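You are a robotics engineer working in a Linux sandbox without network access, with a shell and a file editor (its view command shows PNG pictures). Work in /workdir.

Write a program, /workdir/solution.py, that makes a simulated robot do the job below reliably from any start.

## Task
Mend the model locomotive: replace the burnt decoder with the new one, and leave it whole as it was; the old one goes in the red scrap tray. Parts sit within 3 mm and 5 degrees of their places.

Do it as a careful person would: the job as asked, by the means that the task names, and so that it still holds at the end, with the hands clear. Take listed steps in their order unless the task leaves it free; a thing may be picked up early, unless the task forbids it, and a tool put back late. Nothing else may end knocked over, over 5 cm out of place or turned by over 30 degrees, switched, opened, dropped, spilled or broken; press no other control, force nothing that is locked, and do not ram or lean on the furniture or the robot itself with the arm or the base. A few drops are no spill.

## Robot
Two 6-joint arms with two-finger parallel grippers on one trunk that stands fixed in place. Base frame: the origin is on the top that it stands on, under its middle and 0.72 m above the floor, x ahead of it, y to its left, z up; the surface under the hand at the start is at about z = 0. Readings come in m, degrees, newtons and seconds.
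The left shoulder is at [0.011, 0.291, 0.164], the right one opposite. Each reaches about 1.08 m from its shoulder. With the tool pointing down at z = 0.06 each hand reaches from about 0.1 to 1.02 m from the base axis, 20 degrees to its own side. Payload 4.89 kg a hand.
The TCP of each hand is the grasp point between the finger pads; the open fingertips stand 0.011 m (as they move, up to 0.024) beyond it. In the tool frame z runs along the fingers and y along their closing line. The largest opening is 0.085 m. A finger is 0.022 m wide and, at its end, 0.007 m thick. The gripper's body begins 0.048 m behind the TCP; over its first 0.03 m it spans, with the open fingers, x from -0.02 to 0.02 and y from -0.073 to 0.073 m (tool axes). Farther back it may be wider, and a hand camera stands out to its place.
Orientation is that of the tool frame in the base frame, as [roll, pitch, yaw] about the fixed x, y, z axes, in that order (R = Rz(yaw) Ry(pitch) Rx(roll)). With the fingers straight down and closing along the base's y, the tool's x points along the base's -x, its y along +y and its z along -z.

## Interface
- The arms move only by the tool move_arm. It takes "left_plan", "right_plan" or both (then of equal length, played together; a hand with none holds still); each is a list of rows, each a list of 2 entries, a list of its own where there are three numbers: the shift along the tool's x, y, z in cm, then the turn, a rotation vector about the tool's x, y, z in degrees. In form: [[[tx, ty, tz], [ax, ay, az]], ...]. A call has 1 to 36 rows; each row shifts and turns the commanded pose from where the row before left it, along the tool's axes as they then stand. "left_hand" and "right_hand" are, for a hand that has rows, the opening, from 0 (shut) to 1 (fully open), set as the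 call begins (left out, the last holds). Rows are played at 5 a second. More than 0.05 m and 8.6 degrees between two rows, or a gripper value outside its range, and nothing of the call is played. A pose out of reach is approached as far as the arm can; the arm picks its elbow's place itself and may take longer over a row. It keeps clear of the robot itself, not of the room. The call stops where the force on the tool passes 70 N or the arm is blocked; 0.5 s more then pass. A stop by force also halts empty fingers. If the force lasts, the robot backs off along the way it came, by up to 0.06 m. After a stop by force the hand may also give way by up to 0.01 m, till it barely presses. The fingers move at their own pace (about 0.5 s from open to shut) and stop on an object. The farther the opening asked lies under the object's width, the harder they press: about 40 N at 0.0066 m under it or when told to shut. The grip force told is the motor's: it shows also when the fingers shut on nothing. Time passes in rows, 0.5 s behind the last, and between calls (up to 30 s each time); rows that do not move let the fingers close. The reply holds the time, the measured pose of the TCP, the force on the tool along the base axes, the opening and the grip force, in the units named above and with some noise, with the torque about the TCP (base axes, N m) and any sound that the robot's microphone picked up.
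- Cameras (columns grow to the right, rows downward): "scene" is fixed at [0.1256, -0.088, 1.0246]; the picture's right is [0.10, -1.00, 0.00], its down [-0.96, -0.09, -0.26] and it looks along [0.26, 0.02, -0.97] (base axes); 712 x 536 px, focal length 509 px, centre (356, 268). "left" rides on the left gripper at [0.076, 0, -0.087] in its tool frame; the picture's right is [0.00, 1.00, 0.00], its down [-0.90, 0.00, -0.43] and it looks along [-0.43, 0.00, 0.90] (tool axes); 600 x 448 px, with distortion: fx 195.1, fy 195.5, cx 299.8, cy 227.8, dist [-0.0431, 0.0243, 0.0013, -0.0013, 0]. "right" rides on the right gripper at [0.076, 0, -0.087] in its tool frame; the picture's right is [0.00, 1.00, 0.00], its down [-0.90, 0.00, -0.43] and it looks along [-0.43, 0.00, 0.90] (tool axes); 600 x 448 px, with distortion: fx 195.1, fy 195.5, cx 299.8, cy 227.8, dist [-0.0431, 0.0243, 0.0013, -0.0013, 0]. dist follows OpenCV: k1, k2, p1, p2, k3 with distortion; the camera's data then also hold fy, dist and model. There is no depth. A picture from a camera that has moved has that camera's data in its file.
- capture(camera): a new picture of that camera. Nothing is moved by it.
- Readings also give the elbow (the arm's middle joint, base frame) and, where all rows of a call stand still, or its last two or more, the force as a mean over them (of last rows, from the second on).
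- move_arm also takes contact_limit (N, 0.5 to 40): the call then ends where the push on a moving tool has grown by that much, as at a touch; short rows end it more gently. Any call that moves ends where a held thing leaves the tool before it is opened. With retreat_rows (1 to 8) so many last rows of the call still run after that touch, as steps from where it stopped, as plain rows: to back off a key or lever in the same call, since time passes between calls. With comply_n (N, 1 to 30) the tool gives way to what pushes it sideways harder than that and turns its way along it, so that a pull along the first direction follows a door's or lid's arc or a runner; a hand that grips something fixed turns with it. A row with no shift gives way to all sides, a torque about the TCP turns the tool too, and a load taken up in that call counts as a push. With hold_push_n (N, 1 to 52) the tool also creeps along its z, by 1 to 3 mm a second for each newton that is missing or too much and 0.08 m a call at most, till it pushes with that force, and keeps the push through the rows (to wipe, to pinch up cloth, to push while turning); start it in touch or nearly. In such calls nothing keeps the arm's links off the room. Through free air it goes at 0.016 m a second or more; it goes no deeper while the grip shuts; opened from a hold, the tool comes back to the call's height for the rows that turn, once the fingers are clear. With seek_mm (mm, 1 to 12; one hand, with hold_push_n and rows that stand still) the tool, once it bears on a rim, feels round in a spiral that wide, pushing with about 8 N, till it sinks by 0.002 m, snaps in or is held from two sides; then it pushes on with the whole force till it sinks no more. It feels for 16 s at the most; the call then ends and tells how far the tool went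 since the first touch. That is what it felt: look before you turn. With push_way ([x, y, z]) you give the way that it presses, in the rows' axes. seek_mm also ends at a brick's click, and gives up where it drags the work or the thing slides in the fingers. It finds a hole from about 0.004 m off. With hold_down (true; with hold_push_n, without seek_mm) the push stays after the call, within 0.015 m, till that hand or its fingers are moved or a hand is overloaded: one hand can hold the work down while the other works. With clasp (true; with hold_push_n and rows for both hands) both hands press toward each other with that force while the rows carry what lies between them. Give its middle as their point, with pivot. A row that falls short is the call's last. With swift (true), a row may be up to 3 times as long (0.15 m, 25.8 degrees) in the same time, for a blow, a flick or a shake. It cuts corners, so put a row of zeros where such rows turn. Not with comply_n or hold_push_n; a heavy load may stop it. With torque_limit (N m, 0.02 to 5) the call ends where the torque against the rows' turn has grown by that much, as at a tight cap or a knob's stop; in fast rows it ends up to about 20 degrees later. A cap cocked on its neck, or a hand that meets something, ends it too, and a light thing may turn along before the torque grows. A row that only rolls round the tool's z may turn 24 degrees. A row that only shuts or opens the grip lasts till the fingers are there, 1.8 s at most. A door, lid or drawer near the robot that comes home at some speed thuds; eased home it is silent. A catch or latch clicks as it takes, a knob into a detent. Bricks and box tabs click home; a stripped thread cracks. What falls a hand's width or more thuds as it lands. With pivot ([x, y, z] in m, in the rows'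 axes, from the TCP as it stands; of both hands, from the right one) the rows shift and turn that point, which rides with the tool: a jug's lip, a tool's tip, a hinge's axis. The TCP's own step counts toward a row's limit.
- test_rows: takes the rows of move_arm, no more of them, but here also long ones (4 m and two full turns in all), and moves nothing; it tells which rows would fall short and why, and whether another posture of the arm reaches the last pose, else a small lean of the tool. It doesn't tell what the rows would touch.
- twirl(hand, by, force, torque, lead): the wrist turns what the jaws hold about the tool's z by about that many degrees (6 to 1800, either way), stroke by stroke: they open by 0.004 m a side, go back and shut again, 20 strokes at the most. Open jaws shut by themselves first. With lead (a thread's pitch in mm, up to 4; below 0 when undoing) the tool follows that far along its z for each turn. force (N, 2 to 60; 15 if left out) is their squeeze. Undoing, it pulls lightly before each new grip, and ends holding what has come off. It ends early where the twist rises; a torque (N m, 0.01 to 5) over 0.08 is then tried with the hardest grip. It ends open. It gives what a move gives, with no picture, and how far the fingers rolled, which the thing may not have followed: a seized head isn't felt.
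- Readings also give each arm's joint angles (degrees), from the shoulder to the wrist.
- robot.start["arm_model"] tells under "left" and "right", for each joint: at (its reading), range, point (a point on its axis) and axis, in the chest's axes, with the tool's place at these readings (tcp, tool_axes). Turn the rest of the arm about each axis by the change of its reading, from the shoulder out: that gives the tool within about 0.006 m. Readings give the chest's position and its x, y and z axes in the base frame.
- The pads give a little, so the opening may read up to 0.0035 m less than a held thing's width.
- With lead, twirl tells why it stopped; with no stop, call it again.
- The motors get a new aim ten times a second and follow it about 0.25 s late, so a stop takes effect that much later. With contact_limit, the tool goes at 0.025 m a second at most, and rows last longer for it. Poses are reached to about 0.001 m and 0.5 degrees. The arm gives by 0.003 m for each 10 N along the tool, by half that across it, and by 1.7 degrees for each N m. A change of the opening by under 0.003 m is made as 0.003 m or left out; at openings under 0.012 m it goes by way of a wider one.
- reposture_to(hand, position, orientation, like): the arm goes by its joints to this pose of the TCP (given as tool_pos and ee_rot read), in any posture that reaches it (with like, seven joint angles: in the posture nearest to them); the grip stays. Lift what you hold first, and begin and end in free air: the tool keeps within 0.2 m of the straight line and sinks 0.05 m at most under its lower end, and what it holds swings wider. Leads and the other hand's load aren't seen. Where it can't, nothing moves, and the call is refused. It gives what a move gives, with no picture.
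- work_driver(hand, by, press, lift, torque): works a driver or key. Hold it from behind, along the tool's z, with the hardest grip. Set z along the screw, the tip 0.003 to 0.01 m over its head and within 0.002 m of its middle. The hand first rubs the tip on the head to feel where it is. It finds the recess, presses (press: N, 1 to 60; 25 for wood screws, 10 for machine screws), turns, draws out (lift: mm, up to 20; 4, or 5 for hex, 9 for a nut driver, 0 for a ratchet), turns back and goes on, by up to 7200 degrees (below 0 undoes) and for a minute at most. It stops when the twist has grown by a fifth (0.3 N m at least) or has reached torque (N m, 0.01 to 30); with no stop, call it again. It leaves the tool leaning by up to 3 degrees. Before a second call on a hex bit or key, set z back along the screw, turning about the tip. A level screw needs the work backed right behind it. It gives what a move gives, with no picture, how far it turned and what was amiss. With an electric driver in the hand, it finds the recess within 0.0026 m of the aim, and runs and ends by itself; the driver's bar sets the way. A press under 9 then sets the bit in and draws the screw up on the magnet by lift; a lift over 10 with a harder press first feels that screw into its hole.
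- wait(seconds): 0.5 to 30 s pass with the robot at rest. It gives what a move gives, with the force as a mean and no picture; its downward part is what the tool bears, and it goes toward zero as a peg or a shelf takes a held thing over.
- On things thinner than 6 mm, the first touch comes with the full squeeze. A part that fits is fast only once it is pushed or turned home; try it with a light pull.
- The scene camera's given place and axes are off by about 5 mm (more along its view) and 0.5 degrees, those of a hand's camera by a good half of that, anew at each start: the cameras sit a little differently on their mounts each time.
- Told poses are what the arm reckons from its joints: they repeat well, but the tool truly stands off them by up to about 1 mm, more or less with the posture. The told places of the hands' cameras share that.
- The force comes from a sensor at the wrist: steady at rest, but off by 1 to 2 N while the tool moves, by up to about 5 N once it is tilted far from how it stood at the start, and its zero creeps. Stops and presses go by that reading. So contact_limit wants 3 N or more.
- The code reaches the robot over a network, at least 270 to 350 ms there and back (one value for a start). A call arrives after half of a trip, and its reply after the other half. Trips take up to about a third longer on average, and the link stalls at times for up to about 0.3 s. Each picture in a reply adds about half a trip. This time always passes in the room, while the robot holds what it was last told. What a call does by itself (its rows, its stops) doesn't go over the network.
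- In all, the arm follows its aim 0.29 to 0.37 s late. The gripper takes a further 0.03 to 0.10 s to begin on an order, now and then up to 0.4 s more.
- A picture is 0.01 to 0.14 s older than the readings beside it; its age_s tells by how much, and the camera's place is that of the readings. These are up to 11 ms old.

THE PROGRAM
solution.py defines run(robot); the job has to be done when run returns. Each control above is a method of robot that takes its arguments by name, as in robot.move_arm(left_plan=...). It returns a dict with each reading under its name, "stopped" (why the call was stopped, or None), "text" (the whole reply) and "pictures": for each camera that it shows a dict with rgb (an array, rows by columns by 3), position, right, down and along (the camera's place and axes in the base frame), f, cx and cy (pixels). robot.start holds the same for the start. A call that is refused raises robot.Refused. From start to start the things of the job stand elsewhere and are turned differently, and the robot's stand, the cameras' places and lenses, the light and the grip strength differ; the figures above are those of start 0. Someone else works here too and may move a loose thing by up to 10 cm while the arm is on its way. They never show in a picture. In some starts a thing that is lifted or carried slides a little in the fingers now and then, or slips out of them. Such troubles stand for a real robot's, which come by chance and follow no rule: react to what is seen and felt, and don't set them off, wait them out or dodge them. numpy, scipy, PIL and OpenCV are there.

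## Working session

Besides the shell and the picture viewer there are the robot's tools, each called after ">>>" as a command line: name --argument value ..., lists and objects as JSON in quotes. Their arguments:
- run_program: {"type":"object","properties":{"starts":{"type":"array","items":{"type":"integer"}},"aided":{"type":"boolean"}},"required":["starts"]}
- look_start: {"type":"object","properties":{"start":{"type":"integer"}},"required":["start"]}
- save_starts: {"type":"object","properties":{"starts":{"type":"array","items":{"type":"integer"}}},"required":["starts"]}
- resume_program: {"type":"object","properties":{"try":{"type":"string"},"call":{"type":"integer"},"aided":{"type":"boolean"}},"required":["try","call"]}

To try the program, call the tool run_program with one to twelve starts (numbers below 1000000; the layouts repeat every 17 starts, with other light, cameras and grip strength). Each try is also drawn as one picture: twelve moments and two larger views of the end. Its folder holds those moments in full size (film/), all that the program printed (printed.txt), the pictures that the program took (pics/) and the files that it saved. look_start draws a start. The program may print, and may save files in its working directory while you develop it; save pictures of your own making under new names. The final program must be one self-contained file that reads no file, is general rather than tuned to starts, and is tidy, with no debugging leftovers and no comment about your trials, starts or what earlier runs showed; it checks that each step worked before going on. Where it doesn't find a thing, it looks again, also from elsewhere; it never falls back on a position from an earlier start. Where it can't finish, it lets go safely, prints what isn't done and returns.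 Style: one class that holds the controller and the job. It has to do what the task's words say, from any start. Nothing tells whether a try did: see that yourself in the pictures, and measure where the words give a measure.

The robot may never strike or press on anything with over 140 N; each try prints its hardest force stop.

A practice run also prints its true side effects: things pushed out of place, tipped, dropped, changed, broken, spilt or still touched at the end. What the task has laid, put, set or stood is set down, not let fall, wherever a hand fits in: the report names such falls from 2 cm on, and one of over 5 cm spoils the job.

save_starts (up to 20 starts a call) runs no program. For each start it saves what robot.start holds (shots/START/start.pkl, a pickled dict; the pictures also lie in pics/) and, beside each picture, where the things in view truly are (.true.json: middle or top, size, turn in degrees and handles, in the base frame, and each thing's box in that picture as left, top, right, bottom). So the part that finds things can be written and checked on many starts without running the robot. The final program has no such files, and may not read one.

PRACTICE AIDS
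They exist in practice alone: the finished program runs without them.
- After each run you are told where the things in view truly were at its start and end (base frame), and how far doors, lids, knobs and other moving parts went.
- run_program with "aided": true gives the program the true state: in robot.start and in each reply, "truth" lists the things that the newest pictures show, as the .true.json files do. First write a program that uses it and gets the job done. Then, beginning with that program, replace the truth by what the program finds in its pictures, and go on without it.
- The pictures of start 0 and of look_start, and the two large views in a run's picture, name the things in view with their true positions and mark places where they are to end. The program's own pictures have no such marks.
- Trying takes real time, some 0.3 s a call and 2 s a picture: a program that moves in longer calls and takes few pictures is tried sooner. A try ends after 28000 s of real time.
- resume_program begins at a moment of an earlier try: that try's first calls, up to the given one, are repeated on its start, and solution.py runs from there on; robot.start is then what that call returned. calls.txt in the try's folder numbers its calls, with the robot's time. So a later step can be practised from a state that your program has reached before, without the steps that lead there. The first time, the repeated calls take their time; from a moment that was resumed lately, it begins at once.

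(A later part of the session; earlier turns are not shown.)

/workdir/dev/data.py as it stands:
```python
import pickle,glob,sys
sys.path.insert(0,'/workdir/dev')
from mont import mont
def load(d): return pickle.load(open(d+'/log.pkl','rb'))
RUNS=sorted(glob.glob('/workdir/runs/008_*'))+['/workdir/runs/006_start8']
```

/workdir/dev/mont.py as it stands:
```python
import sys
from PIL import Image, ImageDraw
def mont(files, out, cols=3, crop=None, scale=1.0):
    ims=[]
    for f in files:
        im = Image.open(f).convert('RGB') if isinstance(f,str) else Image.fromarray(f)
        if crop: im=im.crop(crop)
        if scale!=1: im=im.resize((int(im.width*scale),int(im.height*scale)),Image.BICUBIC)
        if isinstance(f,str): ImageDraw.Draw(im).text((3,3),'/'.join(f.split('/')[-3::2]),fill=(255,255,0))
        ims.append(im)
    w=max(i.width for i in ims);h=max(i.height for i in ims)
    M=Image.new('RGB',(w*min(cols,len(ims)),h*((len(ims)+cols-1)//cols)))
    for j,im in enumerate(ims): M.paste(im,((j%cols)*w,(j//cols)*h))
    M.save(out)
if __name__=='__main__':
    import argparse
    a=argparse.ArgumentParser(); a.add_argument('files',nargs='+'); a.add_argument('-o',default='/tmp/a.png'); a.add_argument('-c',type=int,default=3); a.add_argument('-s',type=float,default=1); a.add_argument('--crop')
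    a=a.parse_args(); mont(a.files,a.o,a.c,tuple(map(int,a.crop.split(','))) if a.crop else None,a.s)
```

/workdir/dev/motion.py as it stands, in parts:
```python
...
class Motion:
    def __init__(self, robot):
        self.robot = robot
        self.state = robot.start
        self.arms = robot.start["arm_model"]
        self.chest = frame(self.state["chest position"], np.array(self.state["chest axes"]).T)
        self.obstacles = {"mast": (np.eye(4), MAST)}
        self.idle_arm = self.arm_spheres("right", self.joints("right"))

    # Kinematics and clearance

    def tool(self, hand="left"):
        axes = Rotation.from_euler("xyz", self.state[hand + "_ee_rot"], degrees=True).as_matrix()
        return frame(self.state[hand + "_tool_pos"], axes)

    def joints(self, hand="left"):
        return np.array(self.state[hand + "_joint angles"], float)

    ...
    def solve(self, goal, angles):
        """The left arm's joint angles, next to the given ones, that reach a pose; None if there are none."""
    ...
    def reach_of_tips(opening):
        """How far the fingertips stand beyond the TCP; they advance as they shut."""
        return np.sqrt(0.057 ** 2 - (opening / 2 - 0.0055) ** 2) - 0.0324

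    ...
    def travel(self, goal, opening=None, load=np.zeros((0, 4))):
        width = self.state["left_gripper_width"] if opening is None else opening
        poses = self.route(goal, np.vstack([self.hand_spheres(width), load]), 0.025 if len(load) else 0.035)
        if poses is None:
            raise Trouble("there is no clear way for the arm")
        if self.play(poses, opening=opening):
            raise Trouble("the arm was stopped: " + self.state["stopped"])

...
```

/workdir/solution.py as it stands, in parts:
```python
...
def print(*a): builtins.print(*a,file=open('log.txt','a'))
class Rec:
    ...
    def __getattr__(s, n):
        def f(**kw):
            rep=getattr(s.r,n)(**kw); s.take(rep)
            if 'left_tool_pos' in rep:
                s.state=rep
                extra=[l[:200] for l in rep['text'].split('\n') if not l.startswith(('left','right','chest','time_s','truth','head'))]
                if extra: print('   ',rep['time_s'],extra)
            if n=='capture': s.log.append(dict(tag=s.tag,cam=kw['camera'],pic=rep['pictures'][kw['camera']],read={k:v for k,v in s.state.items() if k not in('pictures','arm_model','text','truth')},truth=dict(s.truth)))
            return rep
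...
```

```bash
mkdir -p /workdir/src; cd /workdir
cat > src/0_head.py <<'E'
"""Replaces the burnt decoder of a model locomotive, working with the left arm and the camera on its hand.

Every thing is modelled as a few coloured boxes. The models are matched to the pictures to find the things,
and the same boxes keep the arm clear of them. Poses are 4 x 4 matrices; lengths are in m, angles in degrees.
"""
from itertools import product
from types import SimpleNamespace

import cv2
import numpy as np
from scipy import ndimage
from scipy.spatial.transform import Rotation

MM = 0.001
X, Y, Z = np.eye(3)


def turned(vector):
    """Rotation matrix of a rotation vector."""
    return cv2.Rodrigues(np.radians(np.asarray(vector, float)))[0]


def turn_of(matrix):
    """Rotation vector of a rotation matrix or a pose."""
    return Rotation.from_matrix(matrix[:3, :3]).as_rotvec(degrees=True)


def frame(place=(0, 0, 0), axes=np.eye(3)):
    pose = np.eye(4)
    pose[:3, :3], pose[:3, 3] = axes, place
    return pose


def inverse(pose):
    return frame(-pose[:3, :3].T @ pose[:3, 3], pose[:3, :3].T)


def carried(pose, points):
    return np.asarray(points) @ pose[:3, :3].T + pose[:3, 3]


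def raised(pose, height):
    return frame(Z * height) @ pose


def nudged(pose, change, axes=np.eye(3)):
    """The pose shifted by change[:3] (mm) along the axes and turned by change[3:] about its own origin."""
    return frame(pose[:3, 3] + axes @ change[:3] * MM, turned(axes @ change[3:]) @ pose[:3, :3])


def heading(pose):
    return np.degrees(np.arctan2(pose[1, 0], pose[0, 0]))


def tilt(pose):
    return np.degrees(np.arccos(np.clip(pose[2, 2], -1, 1)))


def wrapped(angle):
    return (angle + 180) % 360 - 180


def apart(a, b):
    """Distance and angle between two poses."""
    return np.linalg.norm(a[:3, 3] - b[:3, 3]), np.linalg.norm(turn_of(inverse(a) @ b))


def pointing_down(yaw, lean=0):
    """Tool axes with the camera looking toward yaw; a positive lean lifts the camera."""
    return turned(Z * yaw) @ turned(Y * (180 + lean))


def boxes(*limits):
    """Boxes from (x0, x1, y0, y1, z0, z1) in mm, as an array [box, low or high, axis] in m."""
    return np.array(limits, float).reshape(-1, 3, 2).transpose(0, 2, 1) * MM


def cast(parts, origin, directions):
    """How many times its direction each ray goes till it meets each box: [box, ...], infinite for a miss."""
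    pace = 1 / np.moveaxis(directions + 1e-9, -1, 0).astype(np.float32, order="C")
    reaches = []
    for box in parts:
        low, high = (np.moveaxis(np.atleast_2d(corner - origin), -1, 0).astype(np.float32) * pace for corner in box)
        enter, leave = np.minimum(low, high).max(0), np.maximum(low, high).min(0)
        reaches.append(np.where((enter <= leave) & (leave > 0), enter, np.inf))
    return np.array(reaches)


def model(*parts):
    """A thing as boxes. A part is (colour, rounding of its edges in mm or None if they are not measured, limits)."""
    return SimpleNamespace(parts=parts, colours=[part[0] for part in parts], boxes=boxes(*[part[2] for part in parts]))


# Weights of red, green and blue in which a part of this colour is brighter than what lies around it.
TINTS = dict(orange=(1, -0.4, -0.6), blue=(-0.5, -0.5, 1), yellow=(0.5, 0.5, -1), green=(-0.5, 1, -0.5),
             white=(0.7, 0.3, 0), grey=(1, -1.4, 0.4), pale=(0.8, -0.8, 0.8), red=(1, -0.8, -0.2), pink=(1, -1, 0))

DECODER = (("blue", 1.2, (-15, 15, -9, 9, -6, 6)), ("white", 0, (-11, 11, -5, 5, 6, 6.1)), ("dark", None, (-6, 6, -4, 4, -12, -6)))
MODELS = {
    "chassis": model(("orange", None, (-76, -28, -25, 25, 52, 106)), ("pale", 1.5, (-78, -27, -27.3, 27.3, 105.8, 110.2)),
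                     ("grey", 1, (-114.8, 114.8, -47.9, 47.9, 0, 10.4)), ("grey", None, (-82, 82, -27, 27, 10, 52)),
                     ("yellow", 0.3, (82, 85, -27, 27, 25, 52)), ("yellow", 0.3, (-85, -82, -27, 27, 25, 52)),
                     ("green", 0, (30, 60, -14, 14, 52, 52.6)), ("grey", None, (37.5, 56.5, -6.5, 6.5, 52, 61)),
                     ("any", None, (-16, 29, -9, 9, 52, 70)), ("grey", None, (-95, 95, -5, 5, 10, 36)),
                     ("grey", None, (63, 68, -17, 17, 52, 58)), ("grey", None, (-21, -16, -17, 17, 52, 58))),
    "hood": model(("orange", 0.3, (-49.1, 49.1, -20.2, 20.2, -19, 19.3)), ("dark", None, (-4, 4, -4, 4, 19, 30))),
    "new decoder": model(*DECODER),
    "old decoder": model(*DECODER, ("dark", None, (-3, 15, -9, 9, 6, 6.6))),
    "tray": model(("red", None, (-60, 60, -45, 45, 0, 4)),
                  ("red", None, (-60, -57, -45, 45, 0, 26)), ("red", None, (57, 60, -45, 45, 0, 26)),
                  ("red", None, (-60, 60, -45, -42, 0, 26)), ("red", None, (-60, 60, 42, 45, 0, 26))),
    "holder": model(("pink", None, (-40, 40, -30, 30, 0, 12))),
    "leaflet": model(*[("any", None, (19 * step, 207, -212, 212, 0, 33.5 * (step + 1))) for step in range(8)]),
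}
LEAFLET_FOOT = model(("white", None, (0, 25, -210, 210, 0, 1)), ("green", None, (-25, 25, -235, 235, -1, 0)))
MAST = boxes((-110, 75, -50, 50, 0, 130), (-60, 25, -35, 35, 0, 1200))
SEATS = {"hood": np.array([24.4, 0, 71]), "old decoder": np.array([47, 0, 67]), "new decoder": np.array([47, 0, 67])}
HALF_TURN = frame(axes=turned(Z * 180))

# How far (mm along, degrees about x, y, z) a pose may be from its estimate.
STANDING = np.array([10, 10, 0, 0, 0, 10])
LOOSE = np.array([5, 5, 5, 15, 15, 15])
IN_HAND = np.array([1.5, 0.3, 6, 0.3, 8, 0.5])
MOUNT = np.array([3, 3, 5, 0.4, 0.4, 0.4])
E
cat > src/2_vision.py <<'E'
    # Pictures

    def snapshot(self):
        """A picture from the hand's camera, with its colours sorted and its geometry."""
        picture = self.robot.capture(camera="left")["pictures"]["left"]
        hue, saturation, value = cv2.split(cv2.cvtColor(cv2.GaussianBlur(picture["rgb"], (3, 3), 0.6), cv2.COLOR_RGB2HSV))
        green = (hue > 55) & (hue < 96) & (saturation > 36)
        light = np.percentile(value[green], 75) if green.any() else 128
        vivid, reddish, neutral = saturation > 115, (hue < 7) | (hue > 172), (saturation < 62) & ~green
        colours = dict(green=green, orange=vivid & (hue >= 7) & (hue < 20), red=vivid & reddish,
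                       yellow=vivid & (hue >= 20) & (hue < 36), blue=(saturation > 105) & (hue > 103) & (hue < 126),
                       pink=(saturation > 40) & ~vivid & ((hue < 6) | (hue > 160)) & (value > 0.9 * light),
                       white=(saturation < 80) & ~green & (value > 0.85 * light), pale=neutral & (value > 0.7 * light),
                       grey=neutral, dark=(value < 0.75 * light) & ~green & (saturation < 140))
        for name in ("orange", "red", "yellow", "blue"):
            colours[name] &= value > 0.3 * light
        pad, tip = self.width() / 2 / MM, self.reach_of_tips(self.width()) / MM
        finger = [(-12.5, 12.5, pad - 0.5, pad + 16, tip - 40, tip + 1.5), (-21, 21, pad - 2, 85, -140, tip - 22)]
        mirrored = [(x0, x1, -y1, -y0, z0, z1) for x0, x1, y0, y1, z0, z1 in finger]
        screens = [(self.tool(), boxes(*finger, *mirrored, (-40, 40, -60, 60, -140, -62)))]
        lens = np.array([[picture["f"], 0, picture["cx"]], [0, picture.get("fy", picture["f"]), picture["cy"]], [0, 0, 1]])
        return SimpleNamespace(rgb=picture["rgb"].astype(np.float32), colours=colours, told=self.camera_pose(picture),
                               lens=lens, bend=np.array(picture.get("dist", np.zeros(5)), float), gripper=screens,
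                               load=self.held and (self.held, self.tool() @ self.in_hand))

    @staticmethod
    def camera_pose(picture):
        axes = np.array([picture["right"], picture["down"], picture["along"]]).T
        return frame(picture["position"], Rotation.from_matrix(axes).as_matrix())

    def eye(self, view):
        return view.told @ self.mount

    def pixels(self, view, points, eye=None):
        local = carried(inverse(self.eye(view) if eye is None else eye), points)
        x, y = np.moveaxis(local[..., :2] / np.maximum(local[..., 2:], MM), -1, 0)
        k1, k2, p1, p2, _ = view.bend
        r2 = x * x + y * y
        swell = 1 + k1 * r2 + k2 * r2 * r2
        bent = np.stack([x * swell + 2 * p1 * x * y + p2 * (r2 + 2 * x * x),
                         y * swell + 2 * p2 * x * y + p1 * (r2 + 2 * y * y)], -1)
        return bent * view.lens.diagonal()[:2] + view.lens[:2, 2]

    def rays(self, view, pixels):
        flat = cv2.undistortPoints(np.asarray(pixels, float).reshape(-1, 1, 2), view.lens, view.bend)[:, 0]
        directions = np.c_[flat, np.ones(len(flat))] @ self.eye(view)[:3, :3].T
        return directions / np.linalg.norm(directions, axis=1, keepdims=True)

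    def on_level(self, view, pixels, height):
        """Where the rays through the pixels meet a level plane."""
        origin, rays = self.eye(view)[:3, 3], self.rays(view, pixels)
        return origin + rays * (height - origin[2]) / np.minimum(rays[:, 2:], -0.05)

    @staticmethod
    def unhidden(origin, points, screens):
        """Which points none of the screens, each a pose and its boxes, hides from the origin."""
        seen = np.ones(len(points), bool)
        for pose, parts in screens:
            start = carried(inverse(pose), origin)
            seen &= cast(parts, start, carried(inverse(pose), points) - start).min(0, initial=1) > 0.985
        return seen

    def screens(self, view, name):
        """All that may hide the named thing in a picture."""
        load = [(view.load[1], MODELS[view.load[0]].boxes)] if view.load and view.load[0] != name else []
        return view.gripper + load + self.solids([name])

    # Finding things by their colours

    def blobs(self, name, view):
        """Middles of the patches of a thing's main colour that no other known thing explains, the largest first."""
        colour = MODELS[name].colours[0]
        mask = cv2.morphologyEx(view.colours[colour].astype(np.uint8), cv2.MORPH_OPEN, np.ones((2, 2)))
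        rows, columns = np.nonzero(mask)
        if not len(rows):
            return []
        origin, ground = self.eye(view)[:3, 3], self.on_level(view, np.c_[columns, rows], 0)
        alike = [(pose, self.shape(other).boxes[[c == colour or other == "leaflet" for c in self.shape(other).colours]])
                 for other, pose in [*self.poses.items(), *filter(None, [view.load])] if other != name]
        keep = self.unhidden(origin, ground, view.gripper + [(pose, parts + [[-4 * MM], [4 * MM]]) for pose, parts in alike])
        mask[rows, columns] = keep & (ground[:, 0] > -0.1) & (np.abs(ground[:, 1]) < 0.7)
        _, labels = cv2.connectedComponents(cv2.dilate(mask, np.ones((5, 5))))
        size = np.prod(np.diff(MODELS[name].boxes[0], axis=0)[0, :2])
        found = []
        for label in range(1, labels.max() + 1):
            spots = np.argwhere((labels == label) & (mask > 0))[:, ::-1]
            area = len(spots) * (origin[2] / view.lens[0, 0]) ** 2
            if 0.12 * size < area < 15 * size:
                found.append((len(spots), spots.mean(0)))
        return [middle for _, middle in sorted(found, key=lambda blob: -blob[0])]

    def samples(self, name, view, middle, radius, count):
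        """Rays round a point, through pixels where nothing else hides the named thing, and the colours seen there."""
        origin = self.eye(view)[:3, 3]
        ball = middle + radius * np.array(list(product((-1, 0, 1), repeat=3))) / 1.2
        spots, limit = self.pixels(view, ball), np.array(view.rgb.shape[1::-1]) - 1
        low, high = spots.min(0).clip(0, limit), spots.max(0).clip(0, limit)
        stride = max(1.0, np.sqrt(np.prod(high - low) / count))
        spots = np.mgrid[low[0]:high[0] + 0.5:stride, low[1]:high[1] + 0.5:stride].reshape(2, -1).T.astype(int)
        rays = self.rays(view, spots)
        depth = np.minimum(np.linalg.norm(middle - origin), origin[2] / np.maximum(-rays[:, 2:], 0.05))
        keep = self.unhidden(origin, origin + rays * (depth - 0.012), self.screens(view, name))
        seen = {colour: 2.0 * mask[spots[keep, 1], spots[keep, 0]] - 1 for colour, mask in view.colours.items()}
        return origin, rays[keep], {**seen, "any": np.zeros(keep.sum())}

    @staticmethod
    def agreement(shape, poses, sample):
        """For each pose: the sampled pixels that it gets right less those that it gets wrong, and all that it covers."""
        origin, rays, seen = sample
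        starts = np.einsum("nji,nj->ni", poses[:, :3, :3], origin - poses[:, :3, 3])
        reaches = cast(shape.boxes, starts[:, None], rays @ poses[:, :3, :3])
        covered = np.isfinite(reaches.min(0))
        votes = np.array([seen[colour] for colour in shape.colours])[reaches.argmin(0), np.arange(len(rays))]
        return (votes * covered).sum(1), covered.sum(1)

    def match(self, shape, seeds, samples, spread):
        """The pose that fits the colours best, found by varying the best seeds less and less."""
        poses, random = np.array(seeds), np.random.default_rng(0)
        for scale in (1, 0.7, 0.5, 0.35, 0.2, 0.1, 0):
            scores = sum(self.agreement(shape, poses, sample)[0] for sample in samples)
            best = poses[np.argsort(-scores)[:int(4 + 16 * scale)]]
            changes = random.normal(size=(len(best), 12, 6)) * spread * scale
            poses = np.array([*best, *[nudged(pose, change) for pose, some in zip(best, changes) for change in some]])
        return best[0]

    def likeness(self, name, pose, view):
        """From 1, where a picture shows the thing just at that pose, down to -1."""
        shape = self.shape(name)
        sample = self.samples(name, view, pose[:3, 3], np.linalg.norm(shape.boxes, axis=2).max(), 2500)
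        score, covered = self.agreement(shape, pose[None], sample)
        return score[0] / max(covered[0], 12)

    # Measuring things by their edges

    def outline(self, name, pose, view, reach):
        """Seeks a thing's edges within reach (pixels) of where the pose puts them.

        Returns rows of: model point (3), the edge's normal in the picture (2), its place along that normal, a weight.
        """
        shape, eye = self.shape(name), self.eye(view)[:3, 3]
        origin, found = carried(inverse(pose), eye), [np.zeros((0, 7))]
        for index, ((colour, rounding, _), box) in enumerate(zip(shape.parts, shape.boxes)):
            is_flat = box[1, 2] - box[0, 2] < MM
            if rounding is None or (is_flat and origin[2] - box[1, 2] < 0.25 * np.linalg.norm(origin - box.mean(0))):
                continue
            points, outward, along = self.silhouette(box, rounding * MM, origin, view.lens[0, 0])
            pixel = np.linalg.norm(points - origin, axis=1, keepdims=True) / view.lens[0, 0]
            screens = [(pose, np.delete(shape.boxes, index, 0)), *self.screens(view, name)]
            spots = self.pixels(view, carried(pose, points))
            seen = np.all((spots > reach + 4) & (spots < np.array(view.rgb.shape[1::-1]) - reach - 5), 1)
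            for side in (-1.5, 1.5):
                seen &= self.unhidden(eye, carried(pose, points + side * pixel * outward), screens)
            if seen.any():
                points, spots = points[seen], spots[seen]
                tangents = self.pixels(view, carried(pose, points + along[seen] * MM)) - spots
                normals = tangents[:, ::-1] * [1, -1] / np.linalg.norm(tangents, axis=1, keepdims=True)
                away = self.pixels(view, carried(pose, points + outward[seen] * MM)) - spots
                normals *= np.sign(np.sum(normals * away, 1, keepdims=True))
                offsets, weights = self.steepest_fall(view.rgb @ np.float32(TINTS[colour]), spots, normals, reach)
                found.append(np.c_[points, normals, np.sum(spots * normals, 1) + offsets, weights])
        return np.vstack(found)

    @staticmethod
    def silhouette(box, rounding, origin, focal):
        """Points on the outline of a rounded box seen from the origin, with their outward and along-edge directions."""
        core = box + [[rounding], [-rounding]]
        facing, rows = np.array([origin < core[0], origin > core[1]]), [np.zeros((0, 9))]
        for (a, b, c), side_b, side_c in product(((0, 1, 2), (1, 2, 0), (2, 0, 1)), (0, 1), (0, 1)):
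            ends = core.copy()
            ends[:, b], ends[:, c] = core[side_b, b], core[side_c, c]
            sight = (ends - origin) / np.linalg.norm(ends - origin, axis=1, keepdims=True)
            length = focal * np.linalg.norm(sight[1] - sight[0])
            if facing[side_b, b] != facing[side_c, c] and length > 6:
                line = ends[0] + np.linspace(2.2 / length, 1 - 2.2 / length, int(min(length / 2, 40)))[:, None] * (ends[1] - ends[0])
                normal = np.cross(np.eye(3)[a], line[0] - origin)
                normal *= np.sign(normal @ (line[0] - box.mean(0))) / np.linalg.norm(normal)
                rows.append(np.c_[line + rounding * normal, np.tile(np.r_[normal, np.eye(3)[a]], (len(line), 1))])
        return np.hsplit(np.vstack(rows), 3)

    @staticmethod
    def steepest_fall(image, spots, normals, reach):
        """How far along each normal the image falls most steeply, and a weight for how clearly."""
        steps, rows = np.arange(-reach - 2, reach + 2.01, 0.25), np.arange(len(spots))
        grid, tangents = spots[:, None] + steps[:, None] * normals[:, None], normals[:, None, ::-1] * [1, -1]
        profile = np.mean([cv2.remap(image, np.float32(grid + k * tangents), None, cv2.INTER_CUBIC) for k in (-0.8, 0, 0.8)], 0)
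        fall = -4 * ndimage.gaussian_filter1d(profile, 2.4, axis=1, order=1, mode="nearest")
        is_peak = (fall[:, 1:-1] >= fall[:, :-2]) & (fall[:, 1:-1] >= fall[:, 2:])
        peak = 1 + np.argmax(is_peak * fall[:, 1:-1] * np.exp(-0.5 * (steps[1:-1] / (reach + 1)) ** 2), 1)
        left, top, right = (fall[rows, peak + k] for k in (-1, 0, 1))
        offsets = steps[peak] + 0.125 * ((left - right) / np.minimum(left - 2 * top + right, -1e-6)).clip(-1, 1)
        return offsets, ((top - 4) / 10).clip(0, 1) * (np.abs(offsets) < reach)

    def fit(self, name, pose, views, spread, axes=np.eye(3), mount_spread=np.zeros(6), reach=5):
        """Refines a pose, and the camera's mount if it has a spread, by the thing's edges.

        Returns the pose and the share of the edges that it meets in the picture where that is least.
        """
        spreads, mount, change = np.r_[spread, mount_spread], self.mount, np.zeros(12)

        def placed(change):
            return nudged(pose, (change * spreads)[:6], axes), nudged(mount, (change * spreads)[6:])

        def misses(change):
            thing, camera = placed(change)
            return np.concatenate([np.sum(self.pixels(view, carried(thing, rows[:, :3]), view.told @ camera) * rows[:, 3:5], 1)
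                                   - rows[:, 5] for view, rows in zip(views, edges)])

        for reach in np.geomspace(reach, 1.5, 5):
            edges = [self.outline(name, placed(change)[0], view, reach) for view in views]
            trust = np.concatenate([rows[:, 6] for rows in edges])
            slopes = np.array([(misses(change + 0.01 * unit) - misses(change)) / 0.01 for unit in np.eye(12)])
            for _ in range(4):
                miss = misses(change)
                weighted = slopes * trust / (1 + (5 * miss / reach) ** 2)
                change -= np.linalg.solve(weighted @ slopes.T + np.eye(12), weighted @ miss + change)
            self.mount = placed(change)[1]
        met = np.split((np.abs(misses(change)) < 0.8) & (trust > 0.2), np.cumsum([len(rows) for rows in edges])[:-1])
        return placed(change)[0], min(some.sum() / max(len(some), 10) for some in met)

    def recognise(self, name, views):
        """Finds a thing in the pictures, near its last known place if there is one. Returns its pose, or None."""
        shape, known = self.shape(name), self.poses.get(name)
        is_loose = name in SEATS
        height = {"chassis": 0.08, "hood": 0.025}.get(name, 0.012)
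        leads = [(view, spot) for view in views for spot in self.blobs(name, view)]
        places = [self.on_level(view, spot, height)[0] for view, spot in leads]
        if known is not None:
            places.sort(key=lambda place: np.linalg.norm(place[:2] - known[:2, 3]))
        tried = []
        for place in places:
            if len(tried) == 3 or any(np.linalg.norm(place - other) < 0.02 for other in tried):
                continue
            tried.append(place)
            if is_loose:
                place = self.triangulate(leads, place)
                turns = Rotation.random(500, 0).as_matrix()
                seeds = [frame(place, axes) for axes in [*turns, *[turned(Z * yaw) for yaw in range(0, 360, 10)]]]
            else:
                seeds = [frame(place * [1, 1, 0], turned(Z * yaw)) for yaw in range(0, 360, 10)]
                if name == "chassis" and "hood" not in self.fitted:
                    seeds = [seed @ frame(X * 0.05) for seed in seeds]
            radius = 1.3 * np.linalg.norm(shape.boxes[..., :2], axis=2).max()
            samples = [self.samples(name, view, place, radius, 500 if is_loose else 1200) for view in views]
            pose = self.match(shape, seeds, samples, LOOSE * [radius / 0.04 if k < 3 else 1 for k in range(6)] if is_loose else STANDING)
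            if max(self.likeness(name, pose, view) for view in views) > 0.45:
                return pose
        return None

    def triangulate(self, leads, place):
        """The point where the rays to one patch cross, starting from a guess."""
        for _ in range(2):
            normal, right = 1e-3 * np.eye(3), 1e-3 * place
            for view in {id(view): view for view, _ in leads}.values():
                origin = self.eye(view)[:3, 3]
                rays = self.rays(view, [spot for other, spot in leads if other is view])
                across = min((np.eye(3) - np.outer(ray, ray) for ray in rays), key=lambda m: np.linalg.norm(m @ (place - origin)))
                if np.linalg.norm(across @ (place - origin)) < 0.07:
                    normal, right = normal + across, right + across @ origin
            place = np.linalg.solve(normal, right)
        return place

E
python3 - <<'E'
s=open('/workdir/dev/motion.py').read()
i=s.index('    # Kinematics and clearance')
open('/workdir/src/1_motion.py','w').write(s[i:]+'\n')
E
cat > /workdir/dev/off.py <<'E'
# offline harness: builds the class from src/ and feeds it logged pictures
import sys,glob,time; sys.path.insert(0,'/workdir/dev')
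from data import *
exec(open('/workdir/src/0_head.py').read())
import os
_b=''.join(open(f).read() for f in sorted(glob.glob('/workdir/src/[12]_*.py')))
_j=open('/workdir/src/3_job.py').read().split('\ndef run')[0] if os.path.exists('/workdir/src/3_job.py') else ''
exec(compile("class Job:\n"+_b+_j,'job','exec'))
if not hasattr(Job,'shape'):
    def shape(self,name):
        if name!='chassis': return MODELS[name]
        return model(*MODELS[name].parts,*[(c,r,np.add(l,np.repeat(SEATS[p],2))) for p in self.fitted for c,r,l in MODELS[p].parts])
    Job.shape=shape
    Job.solids=lambda self,ignore=():[(p,self.shape(n).boxes) for n,p in self.poses.items() if n not in ignore]
    Job.width=lambda self:self.state['left_gripper_width']
class Fake:
    def capture(s,camera): return {'pictures':{'left':s.e['pic']}}
def job():
    j=Job.__new__(Job); j.robot=Fake(); j.mount=np.eye(4); j.poses={}; j.fitted=['old decoder','hood']; j.held=None; j.in_hand=None; j.fixtures={}; return j
def view(j,e):
    j.robot.e=e; j.state=e['read']; return j.snapshot()
def tp(t,z=None): return frame([t['centre'][0],t['centre'][1],t['centre'][2] if z is None else z],turned(Z*t['yaw']))
def desc(P): return 'None' if P is None else f"{(P[:3,3]/MM).round(1).tolist()} h{heading(P):.1f} t{tilt(P):.1f}"
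def overlay(j,name,P,v,im=None,s=3,col=(255,255,0)):
    if im is None: im=cv2.resize(v.rgb.astype('u1'),None,fx=s,fy=s,interpolation=cv2.INTER_CUBIC)
    for b in j.shape(name).boxes:
        for a in range(3):
            for c in product((0,1),repeat=3):
                if c[a]: continue
                p=np.array([b[c[k],k] for k in range(3)]); q=p.copy(); q[a]=b[1,a]
                u=(j.pixels(v,carried(P,np.linspace(p,q,6)))+0.5)*s-0.5
                cv2.polylines(im,[(u*16).clip(-1e6,1e6).astype(np.int32)],False,col,1,cv2.LINE_AA,4)
    return im
E
cat > /tmp/t1.py <<'E'
exec(open('/workdir/dev/off.py').read())
for r in RUNS:
    L=load(r); j=job(); T=L[1]['truth']; vs=[view(j,e) for e in L if e['tag']=='over']
    j.poses['leaflet']=tp(T['locomotive leaflet'],0)@frame((0,-0.097,0),turned(Z*90))
    print(r)
    for n,t in (('chassis','locomotive chassis'),('tray','red scrap tray'),('holder',None),('new decoder','new decoder')):
        t0=time.time(); P=j.recognise(n,vs)
        print('  ',n,desc(P),'| true',t and (T[t]['centre'],T[t]['yaw'],T[t]['tilt']),P is not None and [round(j.likeness(n,P,v),2) for v in vs],round(time.time()-t0,1))
        if P is not None: j.poses[n]=P
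E
python3 /tmp/t1.py
```

```text
/workdir/runs/008_start0
   chassis [279.2, -24.5, 0.0] h-54.4 t0.0 | true ([0.28, -0.026, 0.056], -54.0, 0) [np.float64(0.81), np.float64(0.72)] 0.5
   tray [444.1, -234.9, 0.0] h-101.1 t0.0 | true ([0.44, -0.233, 0.013], -101.0, 0) [np.float64(0.75), np.float64(0.77)] 0.2
   holder [311.1, -231.6, 0.0] h85.7 t0.0 | true None [np.float64(0.95), np.float64(0.96)] 0.1
   new decoder None | true ([0.282, -0.28, 0.011], 72.0, 23) False 0.1
/workdir/runs/008_start11
   chassis [278.8, -57.4, 0.0] h-127.8 t0.0 | true ([0.278, -0.056, 0.056], -128.0, 0) [np.float64(0.75), np.float64(0.79)] 0.4
   tray [398.5, -336.8, 0.0] h100.4 t0.0 | true ([0.394, -0.334, 0.013], -82.0, 0) [np.float64(0.81), np.float64(0.77)] 0.1
   holder [243.4, -243.8, 0.0] h-111.9 t0.0 | true None [np.float64(0.94), np.float64(0.99)] 0.1
   new decoder [276.7, -293.9, 11.3] h5.2 t39.3 | true ([0.276, -0.291, 0.008], -176.0, 43) [np.float64(0.49), np.float64(0.46)] 0.1
/workdir/runs/008_start2
   chassis [228.3, -60.6, 0.0] h-91.3 t0.0 | true ([0.227, -0.057, 0.056], -91.0, 0) [np.float64(0.87), np.float64(0.78)] 0.4
   tray [278.8, -250.2, 0.0] h4.4 t0.0 | true ([0.279, -0.248, 0.013], 4.0, 0) [np.float64(0.89), np.float64(0.89)] 0.2
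   holder [148.9, -317.6, 0.0] h131.2 t0.0 | true None [np.float64(0.54), np.float64(0.59)] 0.1
   new decoder None | true ([0.149, -0.314, 0.015], -51.0, 0) False 0.1
/workdir/runs/008_start3
   chassis [324.6, -4.4, 0.0] h-53.7 t0.0 | true ([0.326, -0.002, 0.056], -53.0, 0) [np.float64(0.73), np.float64(0.61)] 0.4
   tray [500.0, -251.2, 0.0] h82.2 t0.0 | true ([0.491, -0.247, 0.013], -99.0, 0) [np.float64(0.77), np.float64(0.67)] 0.1
   holder [306.5, -204.1, 0.0] h70.7 t0.0 | true None [np.float64(0.89), np.float64(0.92)] 0.1
   new decoder None | true ([0.32, -0.261, 0.011], 80.0, 34) False 0.1
/workdir/runs/008_start5
   chassis [168.1, 41.8, 0.0] h-98.1 t0.0 | true ([0.169, 0.039, 0.056], -98.0, 0) [np.float64(0.8), np.float64(0.77)] 0.4
   tray [186.4, -290.4, 0.0] h87.1 t0.0 | true ([0.186, -0.288, 0.013], -91.0, 0) [np.float64(0.88), np.float64(0.91)] 0.2
   holder [45.7, -287.3, 0.0] h-106.7 t0.0 | true None [np.float64(0.88), np.float64(0.92)] 0.1
   new decoder [116.2, -274.0, 15.5] h57.8 t89.7 | true ([0.114, -0.274, 0.009], 64.0, 90) [np.float64(0.59), np.float64(0.74)] 0.1
/workdir/runs/008_start7
   chassis [239.3, 23.2, 0.0] h-120.9 t0.0 | true ([0.24, 0.024, 0.056], -121.0, 0) [np.float64(0.75), np.float64(0.7)] 0.4
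   tray [387.9, -344.9, 0.0] h82.3 t0.0 | true ([0.385, -0.342, 0.013], -99.0, 0) [np.float64(0.67), np.float64(0.62)] 0.1
   holder [228.4, -251.0, 0.0] h-71.7 t0.0 | true None [np.float64(0.41), np.float64(0.59)] 0.1
   new decoder None | true ([0.23, -0.254, 0.015], -72.0, 0) False 0.0
/workdir/runs/008_start9
   chassis [249.7, 76.6, 0.0] h-30.4 t0.0 | true ([0.251, 0.08, 0.056], -30.0, 0) [np.float64(0.78), np.float64(0.66)] 0.4
   tray [456.1, -286.8, 0.0] h89.9 t0.0 | true ([0.457, -0.283, 0.013], -94.0, 0) [np.float64(0.66), np.float64(0.73)] 0.1
   holder [307.8, -283.5, 0.0] h-109.8 t0.0 | true None [np.float64(0.74), np.float64(0.79)] 0.1
   new decoder None | true ([0.294, -0.197, 0.009], -144.0, 0) False 0.1
/workdir/runs/006_start8
   chassis [284.0, -13.8, 0.0] h-65.4 t0.0 | true ([0.285, -0.013, 0.056], -67.0, 0) [np.float64(0.75), np.float64(0.61)] 0.3
   tray [483.2, -273.1, 0.0] h-115.9 t0.0 | true ([0.485, -0.272, 0.013], -116.0, 0) [np.float64(0.67), np.float64(0.64)] 0.1
   holder None | true None False 0.1
   new decoder [-83.8, -309.2, 19.9] h107.0 t86.7 | true ([0.361, -0.189, 0.011], 115.0, 34) [np.float64(0.0), np.float64(0.81)] 0.1
```

```bash
cat > /tmp/t2.py <<'E'
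exec(open('/workdir/dev/off.py').read())
COL=dict(grey=(90,90,90),pale=(170,170,170),white=(255,255,255),dark=(0,0,0),green=(0,140,0),orange=(255,140,0),red=(255,0,0),yellow=(255,255,0),blue=(0,0,255),pink=(255,120,220))
def cmap(v):
    im=np.full(v.rgb.shape,(0,255,255),'u1')
    for k,c in COL.items(): im[v.colours[k]]=c
    return im
ims=[]
for r,tag,k in ((RUNS[7],'over',1),(RUNS[2],'over',1),(RUNS[5],'over',1),(RUNS[0],'new',1),(RUNS[2],'open',0),(RUNS[4],'new',2)):
    L=load(r); j=job(); v=view(j,[e for e in L if e['tag']==tag][k]); ims+=[v.rgb.astype('u1')[:340,60:540],cmap(v)[:340,60:540]]
mont(ims,'/tmp/a.png',4,None,1)
E
python3 /tmp/t2.py
```

```text
(no output)
```

View /tmp/a.png

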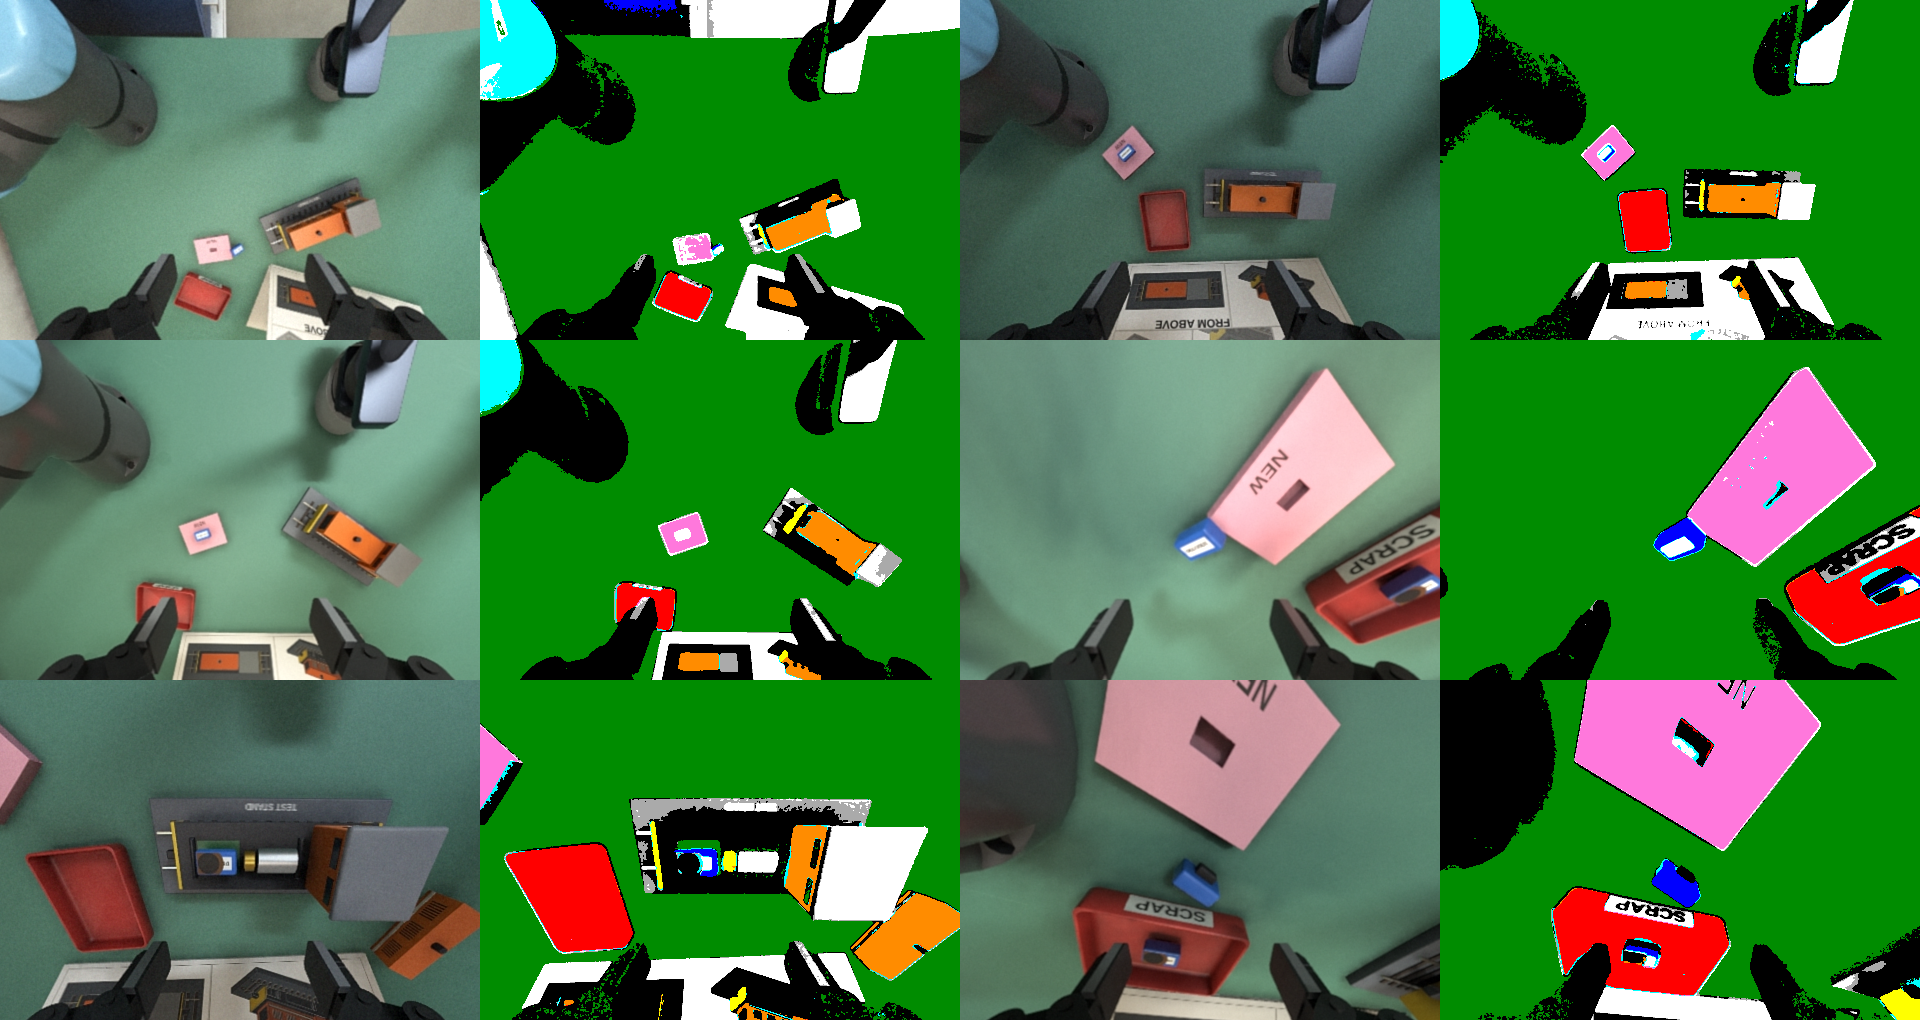

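```bash
cd /workdir; python3 - <<'E'
s=open('src/2_vision.py').read()
a=s.index('        hue, saturation, value = cv2.split'); b=s.index('        pad, tip = self.width()')
s=s[:a]+s[b:]
s=s.replace('colours=colours, told','colours=sort_colours(picture["rgb"]), told')
s=s.replace("(ground[:, 0] > -0.1)","(ground[:, 0] > -0.03)")
s=s.replace("""        keep = self.unhidden(origin, ground, view.gripper + [(pose, parts + [[-4 * MM], [4 * MM]]) for pose, parts in alike])
""","""        alike = [(pose, parts + [[-4 * MM], [4 * MM]]) for pose, parts in alike]
        keep = self.unhidden(origin, ground, view.gripper + alike + list(self.fixtures.values()))
""")
open('src/2_vision.py','w').write(s)
h=open('src/0_head.py').read()
h=h.replace('''def model(*parts):''','''def sort_colours(rgb):
    """A mask for each colour, judged after balancing the picture by the green of the mat."""
    smooth = cv2.GaussianBlur(rgb, (3, 3), 0.6).astype(np.float32)
    for _ in range(2):
        hue, saturation, value = cv2.split(cv2.cvtColor(smooth, cv2.COLOR_RGB2HSV))
        green = (hue > 110) & (hue < 192) & (saturation > 0.14) & (value > 35)
        if green.mean() > 0.05:
            smooth *= np.float32([101, 140, 119]) / np.median(smooth[green], 0)
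    hue = wrapped(hue)
    vivid, neutral = (saturation > 0.45) & (value > 45), (saturation < 0.24) & ~green
    return dict(green=green, grey=neutral, pale=neutral & (value > 100), white=(saturation < 0.3) & ~green & (value > 125),
                dark=(saturation < 0.55) & ~green & (value < 110), red=vivid & (np.abs(hue) < 13),
                orange=vivid & (hue >= 13) & (hue < 40), yellow=vivid & (hue >= 40) & (hue < 72),
                pink=(saturation > 0.14) & ~vivid & (hue > -45) & (hue < 18) & (value > 125),
                blue=(hue > -153) & (hue < -85) & (saturation > np.where(hue < -145, 0.42, 0.27)) & (value > 55))


def model(*parts):''')
open('src/0_head.py','w').write(h)
E
python3 /tmp/t2.py; python3 /tmp/t1.py | grep -v "chassis\|tray"
```

```text
/workdir/runs/008_start0
   holder [311.4, -231.1, 0.0] h-94.3 t0.0 | true None [np.float64(0.98), np.float64(0.97)] 0.1
   new decoder [280.1, -276.3, 17.9] h-97.5 t39.1 | true ([0.282, -0.28, 0.011], 72.0, 23) [np.float64(0.56), np.float64(0.34)] 0.1
/workdir/runs/008_start11
   holder [243.8, -243.5, 0.0] h-111.9 t0.0 | true None [np.float64(0.97), np.float64(0.99)] 0.1
   new decoder [277.0, -296.4, 4.6] h-176.7 t46.9 | true ([0.276, -0.291, 0.008], -176.0, 43) [np.float64(0.65), np.float64(0.67)] 0.1
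/workdir/runs/008_start2
   holder [149.0, -317.5, 0.0] h127.9 t0.0 | true None [np.float64(0.63), np.float64(0.7)] 0.1
   new decoder [148.8, -314.3, 24.3] h-53.1 t12.1 | true ([0.149, -0.314, 0.015], -51.0, 0) [np.float64(0.54), np.float64(0.51)] 0.1
/workdir/runs/008_start3
   holder [306.5, -203.7, 0.0] h72.0 t0.0 | true None [np.float64(0.99), np.float64(0.98)] 0.1
   new decoder [319.0, -263.6, 11.2] h-79.2 t46.0 | true ([0.32, -0.261, 0.011], 80.0, 34) [np.float64(0.53), np.float64(0.55)] 0.1
/workdir/runs/008_start5
   holder [46.2, -286.8, 0.0] h73.6 t0.0 | true None [np.float64(0.91), np.float64(1.0)] 0.1
   new decoder [116.3, -274.5, 14.4] h-101.4 t89.9 | true ([0.114, -0.274, 0.009], 64.0, 90) [np.float64(0.67), np.float64(0.79)] 0.1
/workdir/runs/008_start7
   holder [228.2, -252.0, 0.0] h108.0 t0.0 | true None [np.float64(0.66), np.float64(0.68)] 0.1
   new decoder None | true ([0.23, -0.254, 0.015], -72.0, 0) False 0.1
/workdir/runs/008_start9
   holder [308.5, -282.3, 0.0] h72.8 t0.0 | true None [np.float64(0.9), np.float64(0.94)] 0.1
   new decoder None | true ([0.294, -0.197, 0.009], -144.0, 0) False 0.1
/workdir/runs/006_start8
   holder [356.8, -238.3, 0.0] h99.7 t0.0 | true None [np.float64(0.73), np.float64(0.81)] 0.1
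   new decoder None | true ([0.361, -0.189, 0.011], 115.0, 34) False 0.1
```

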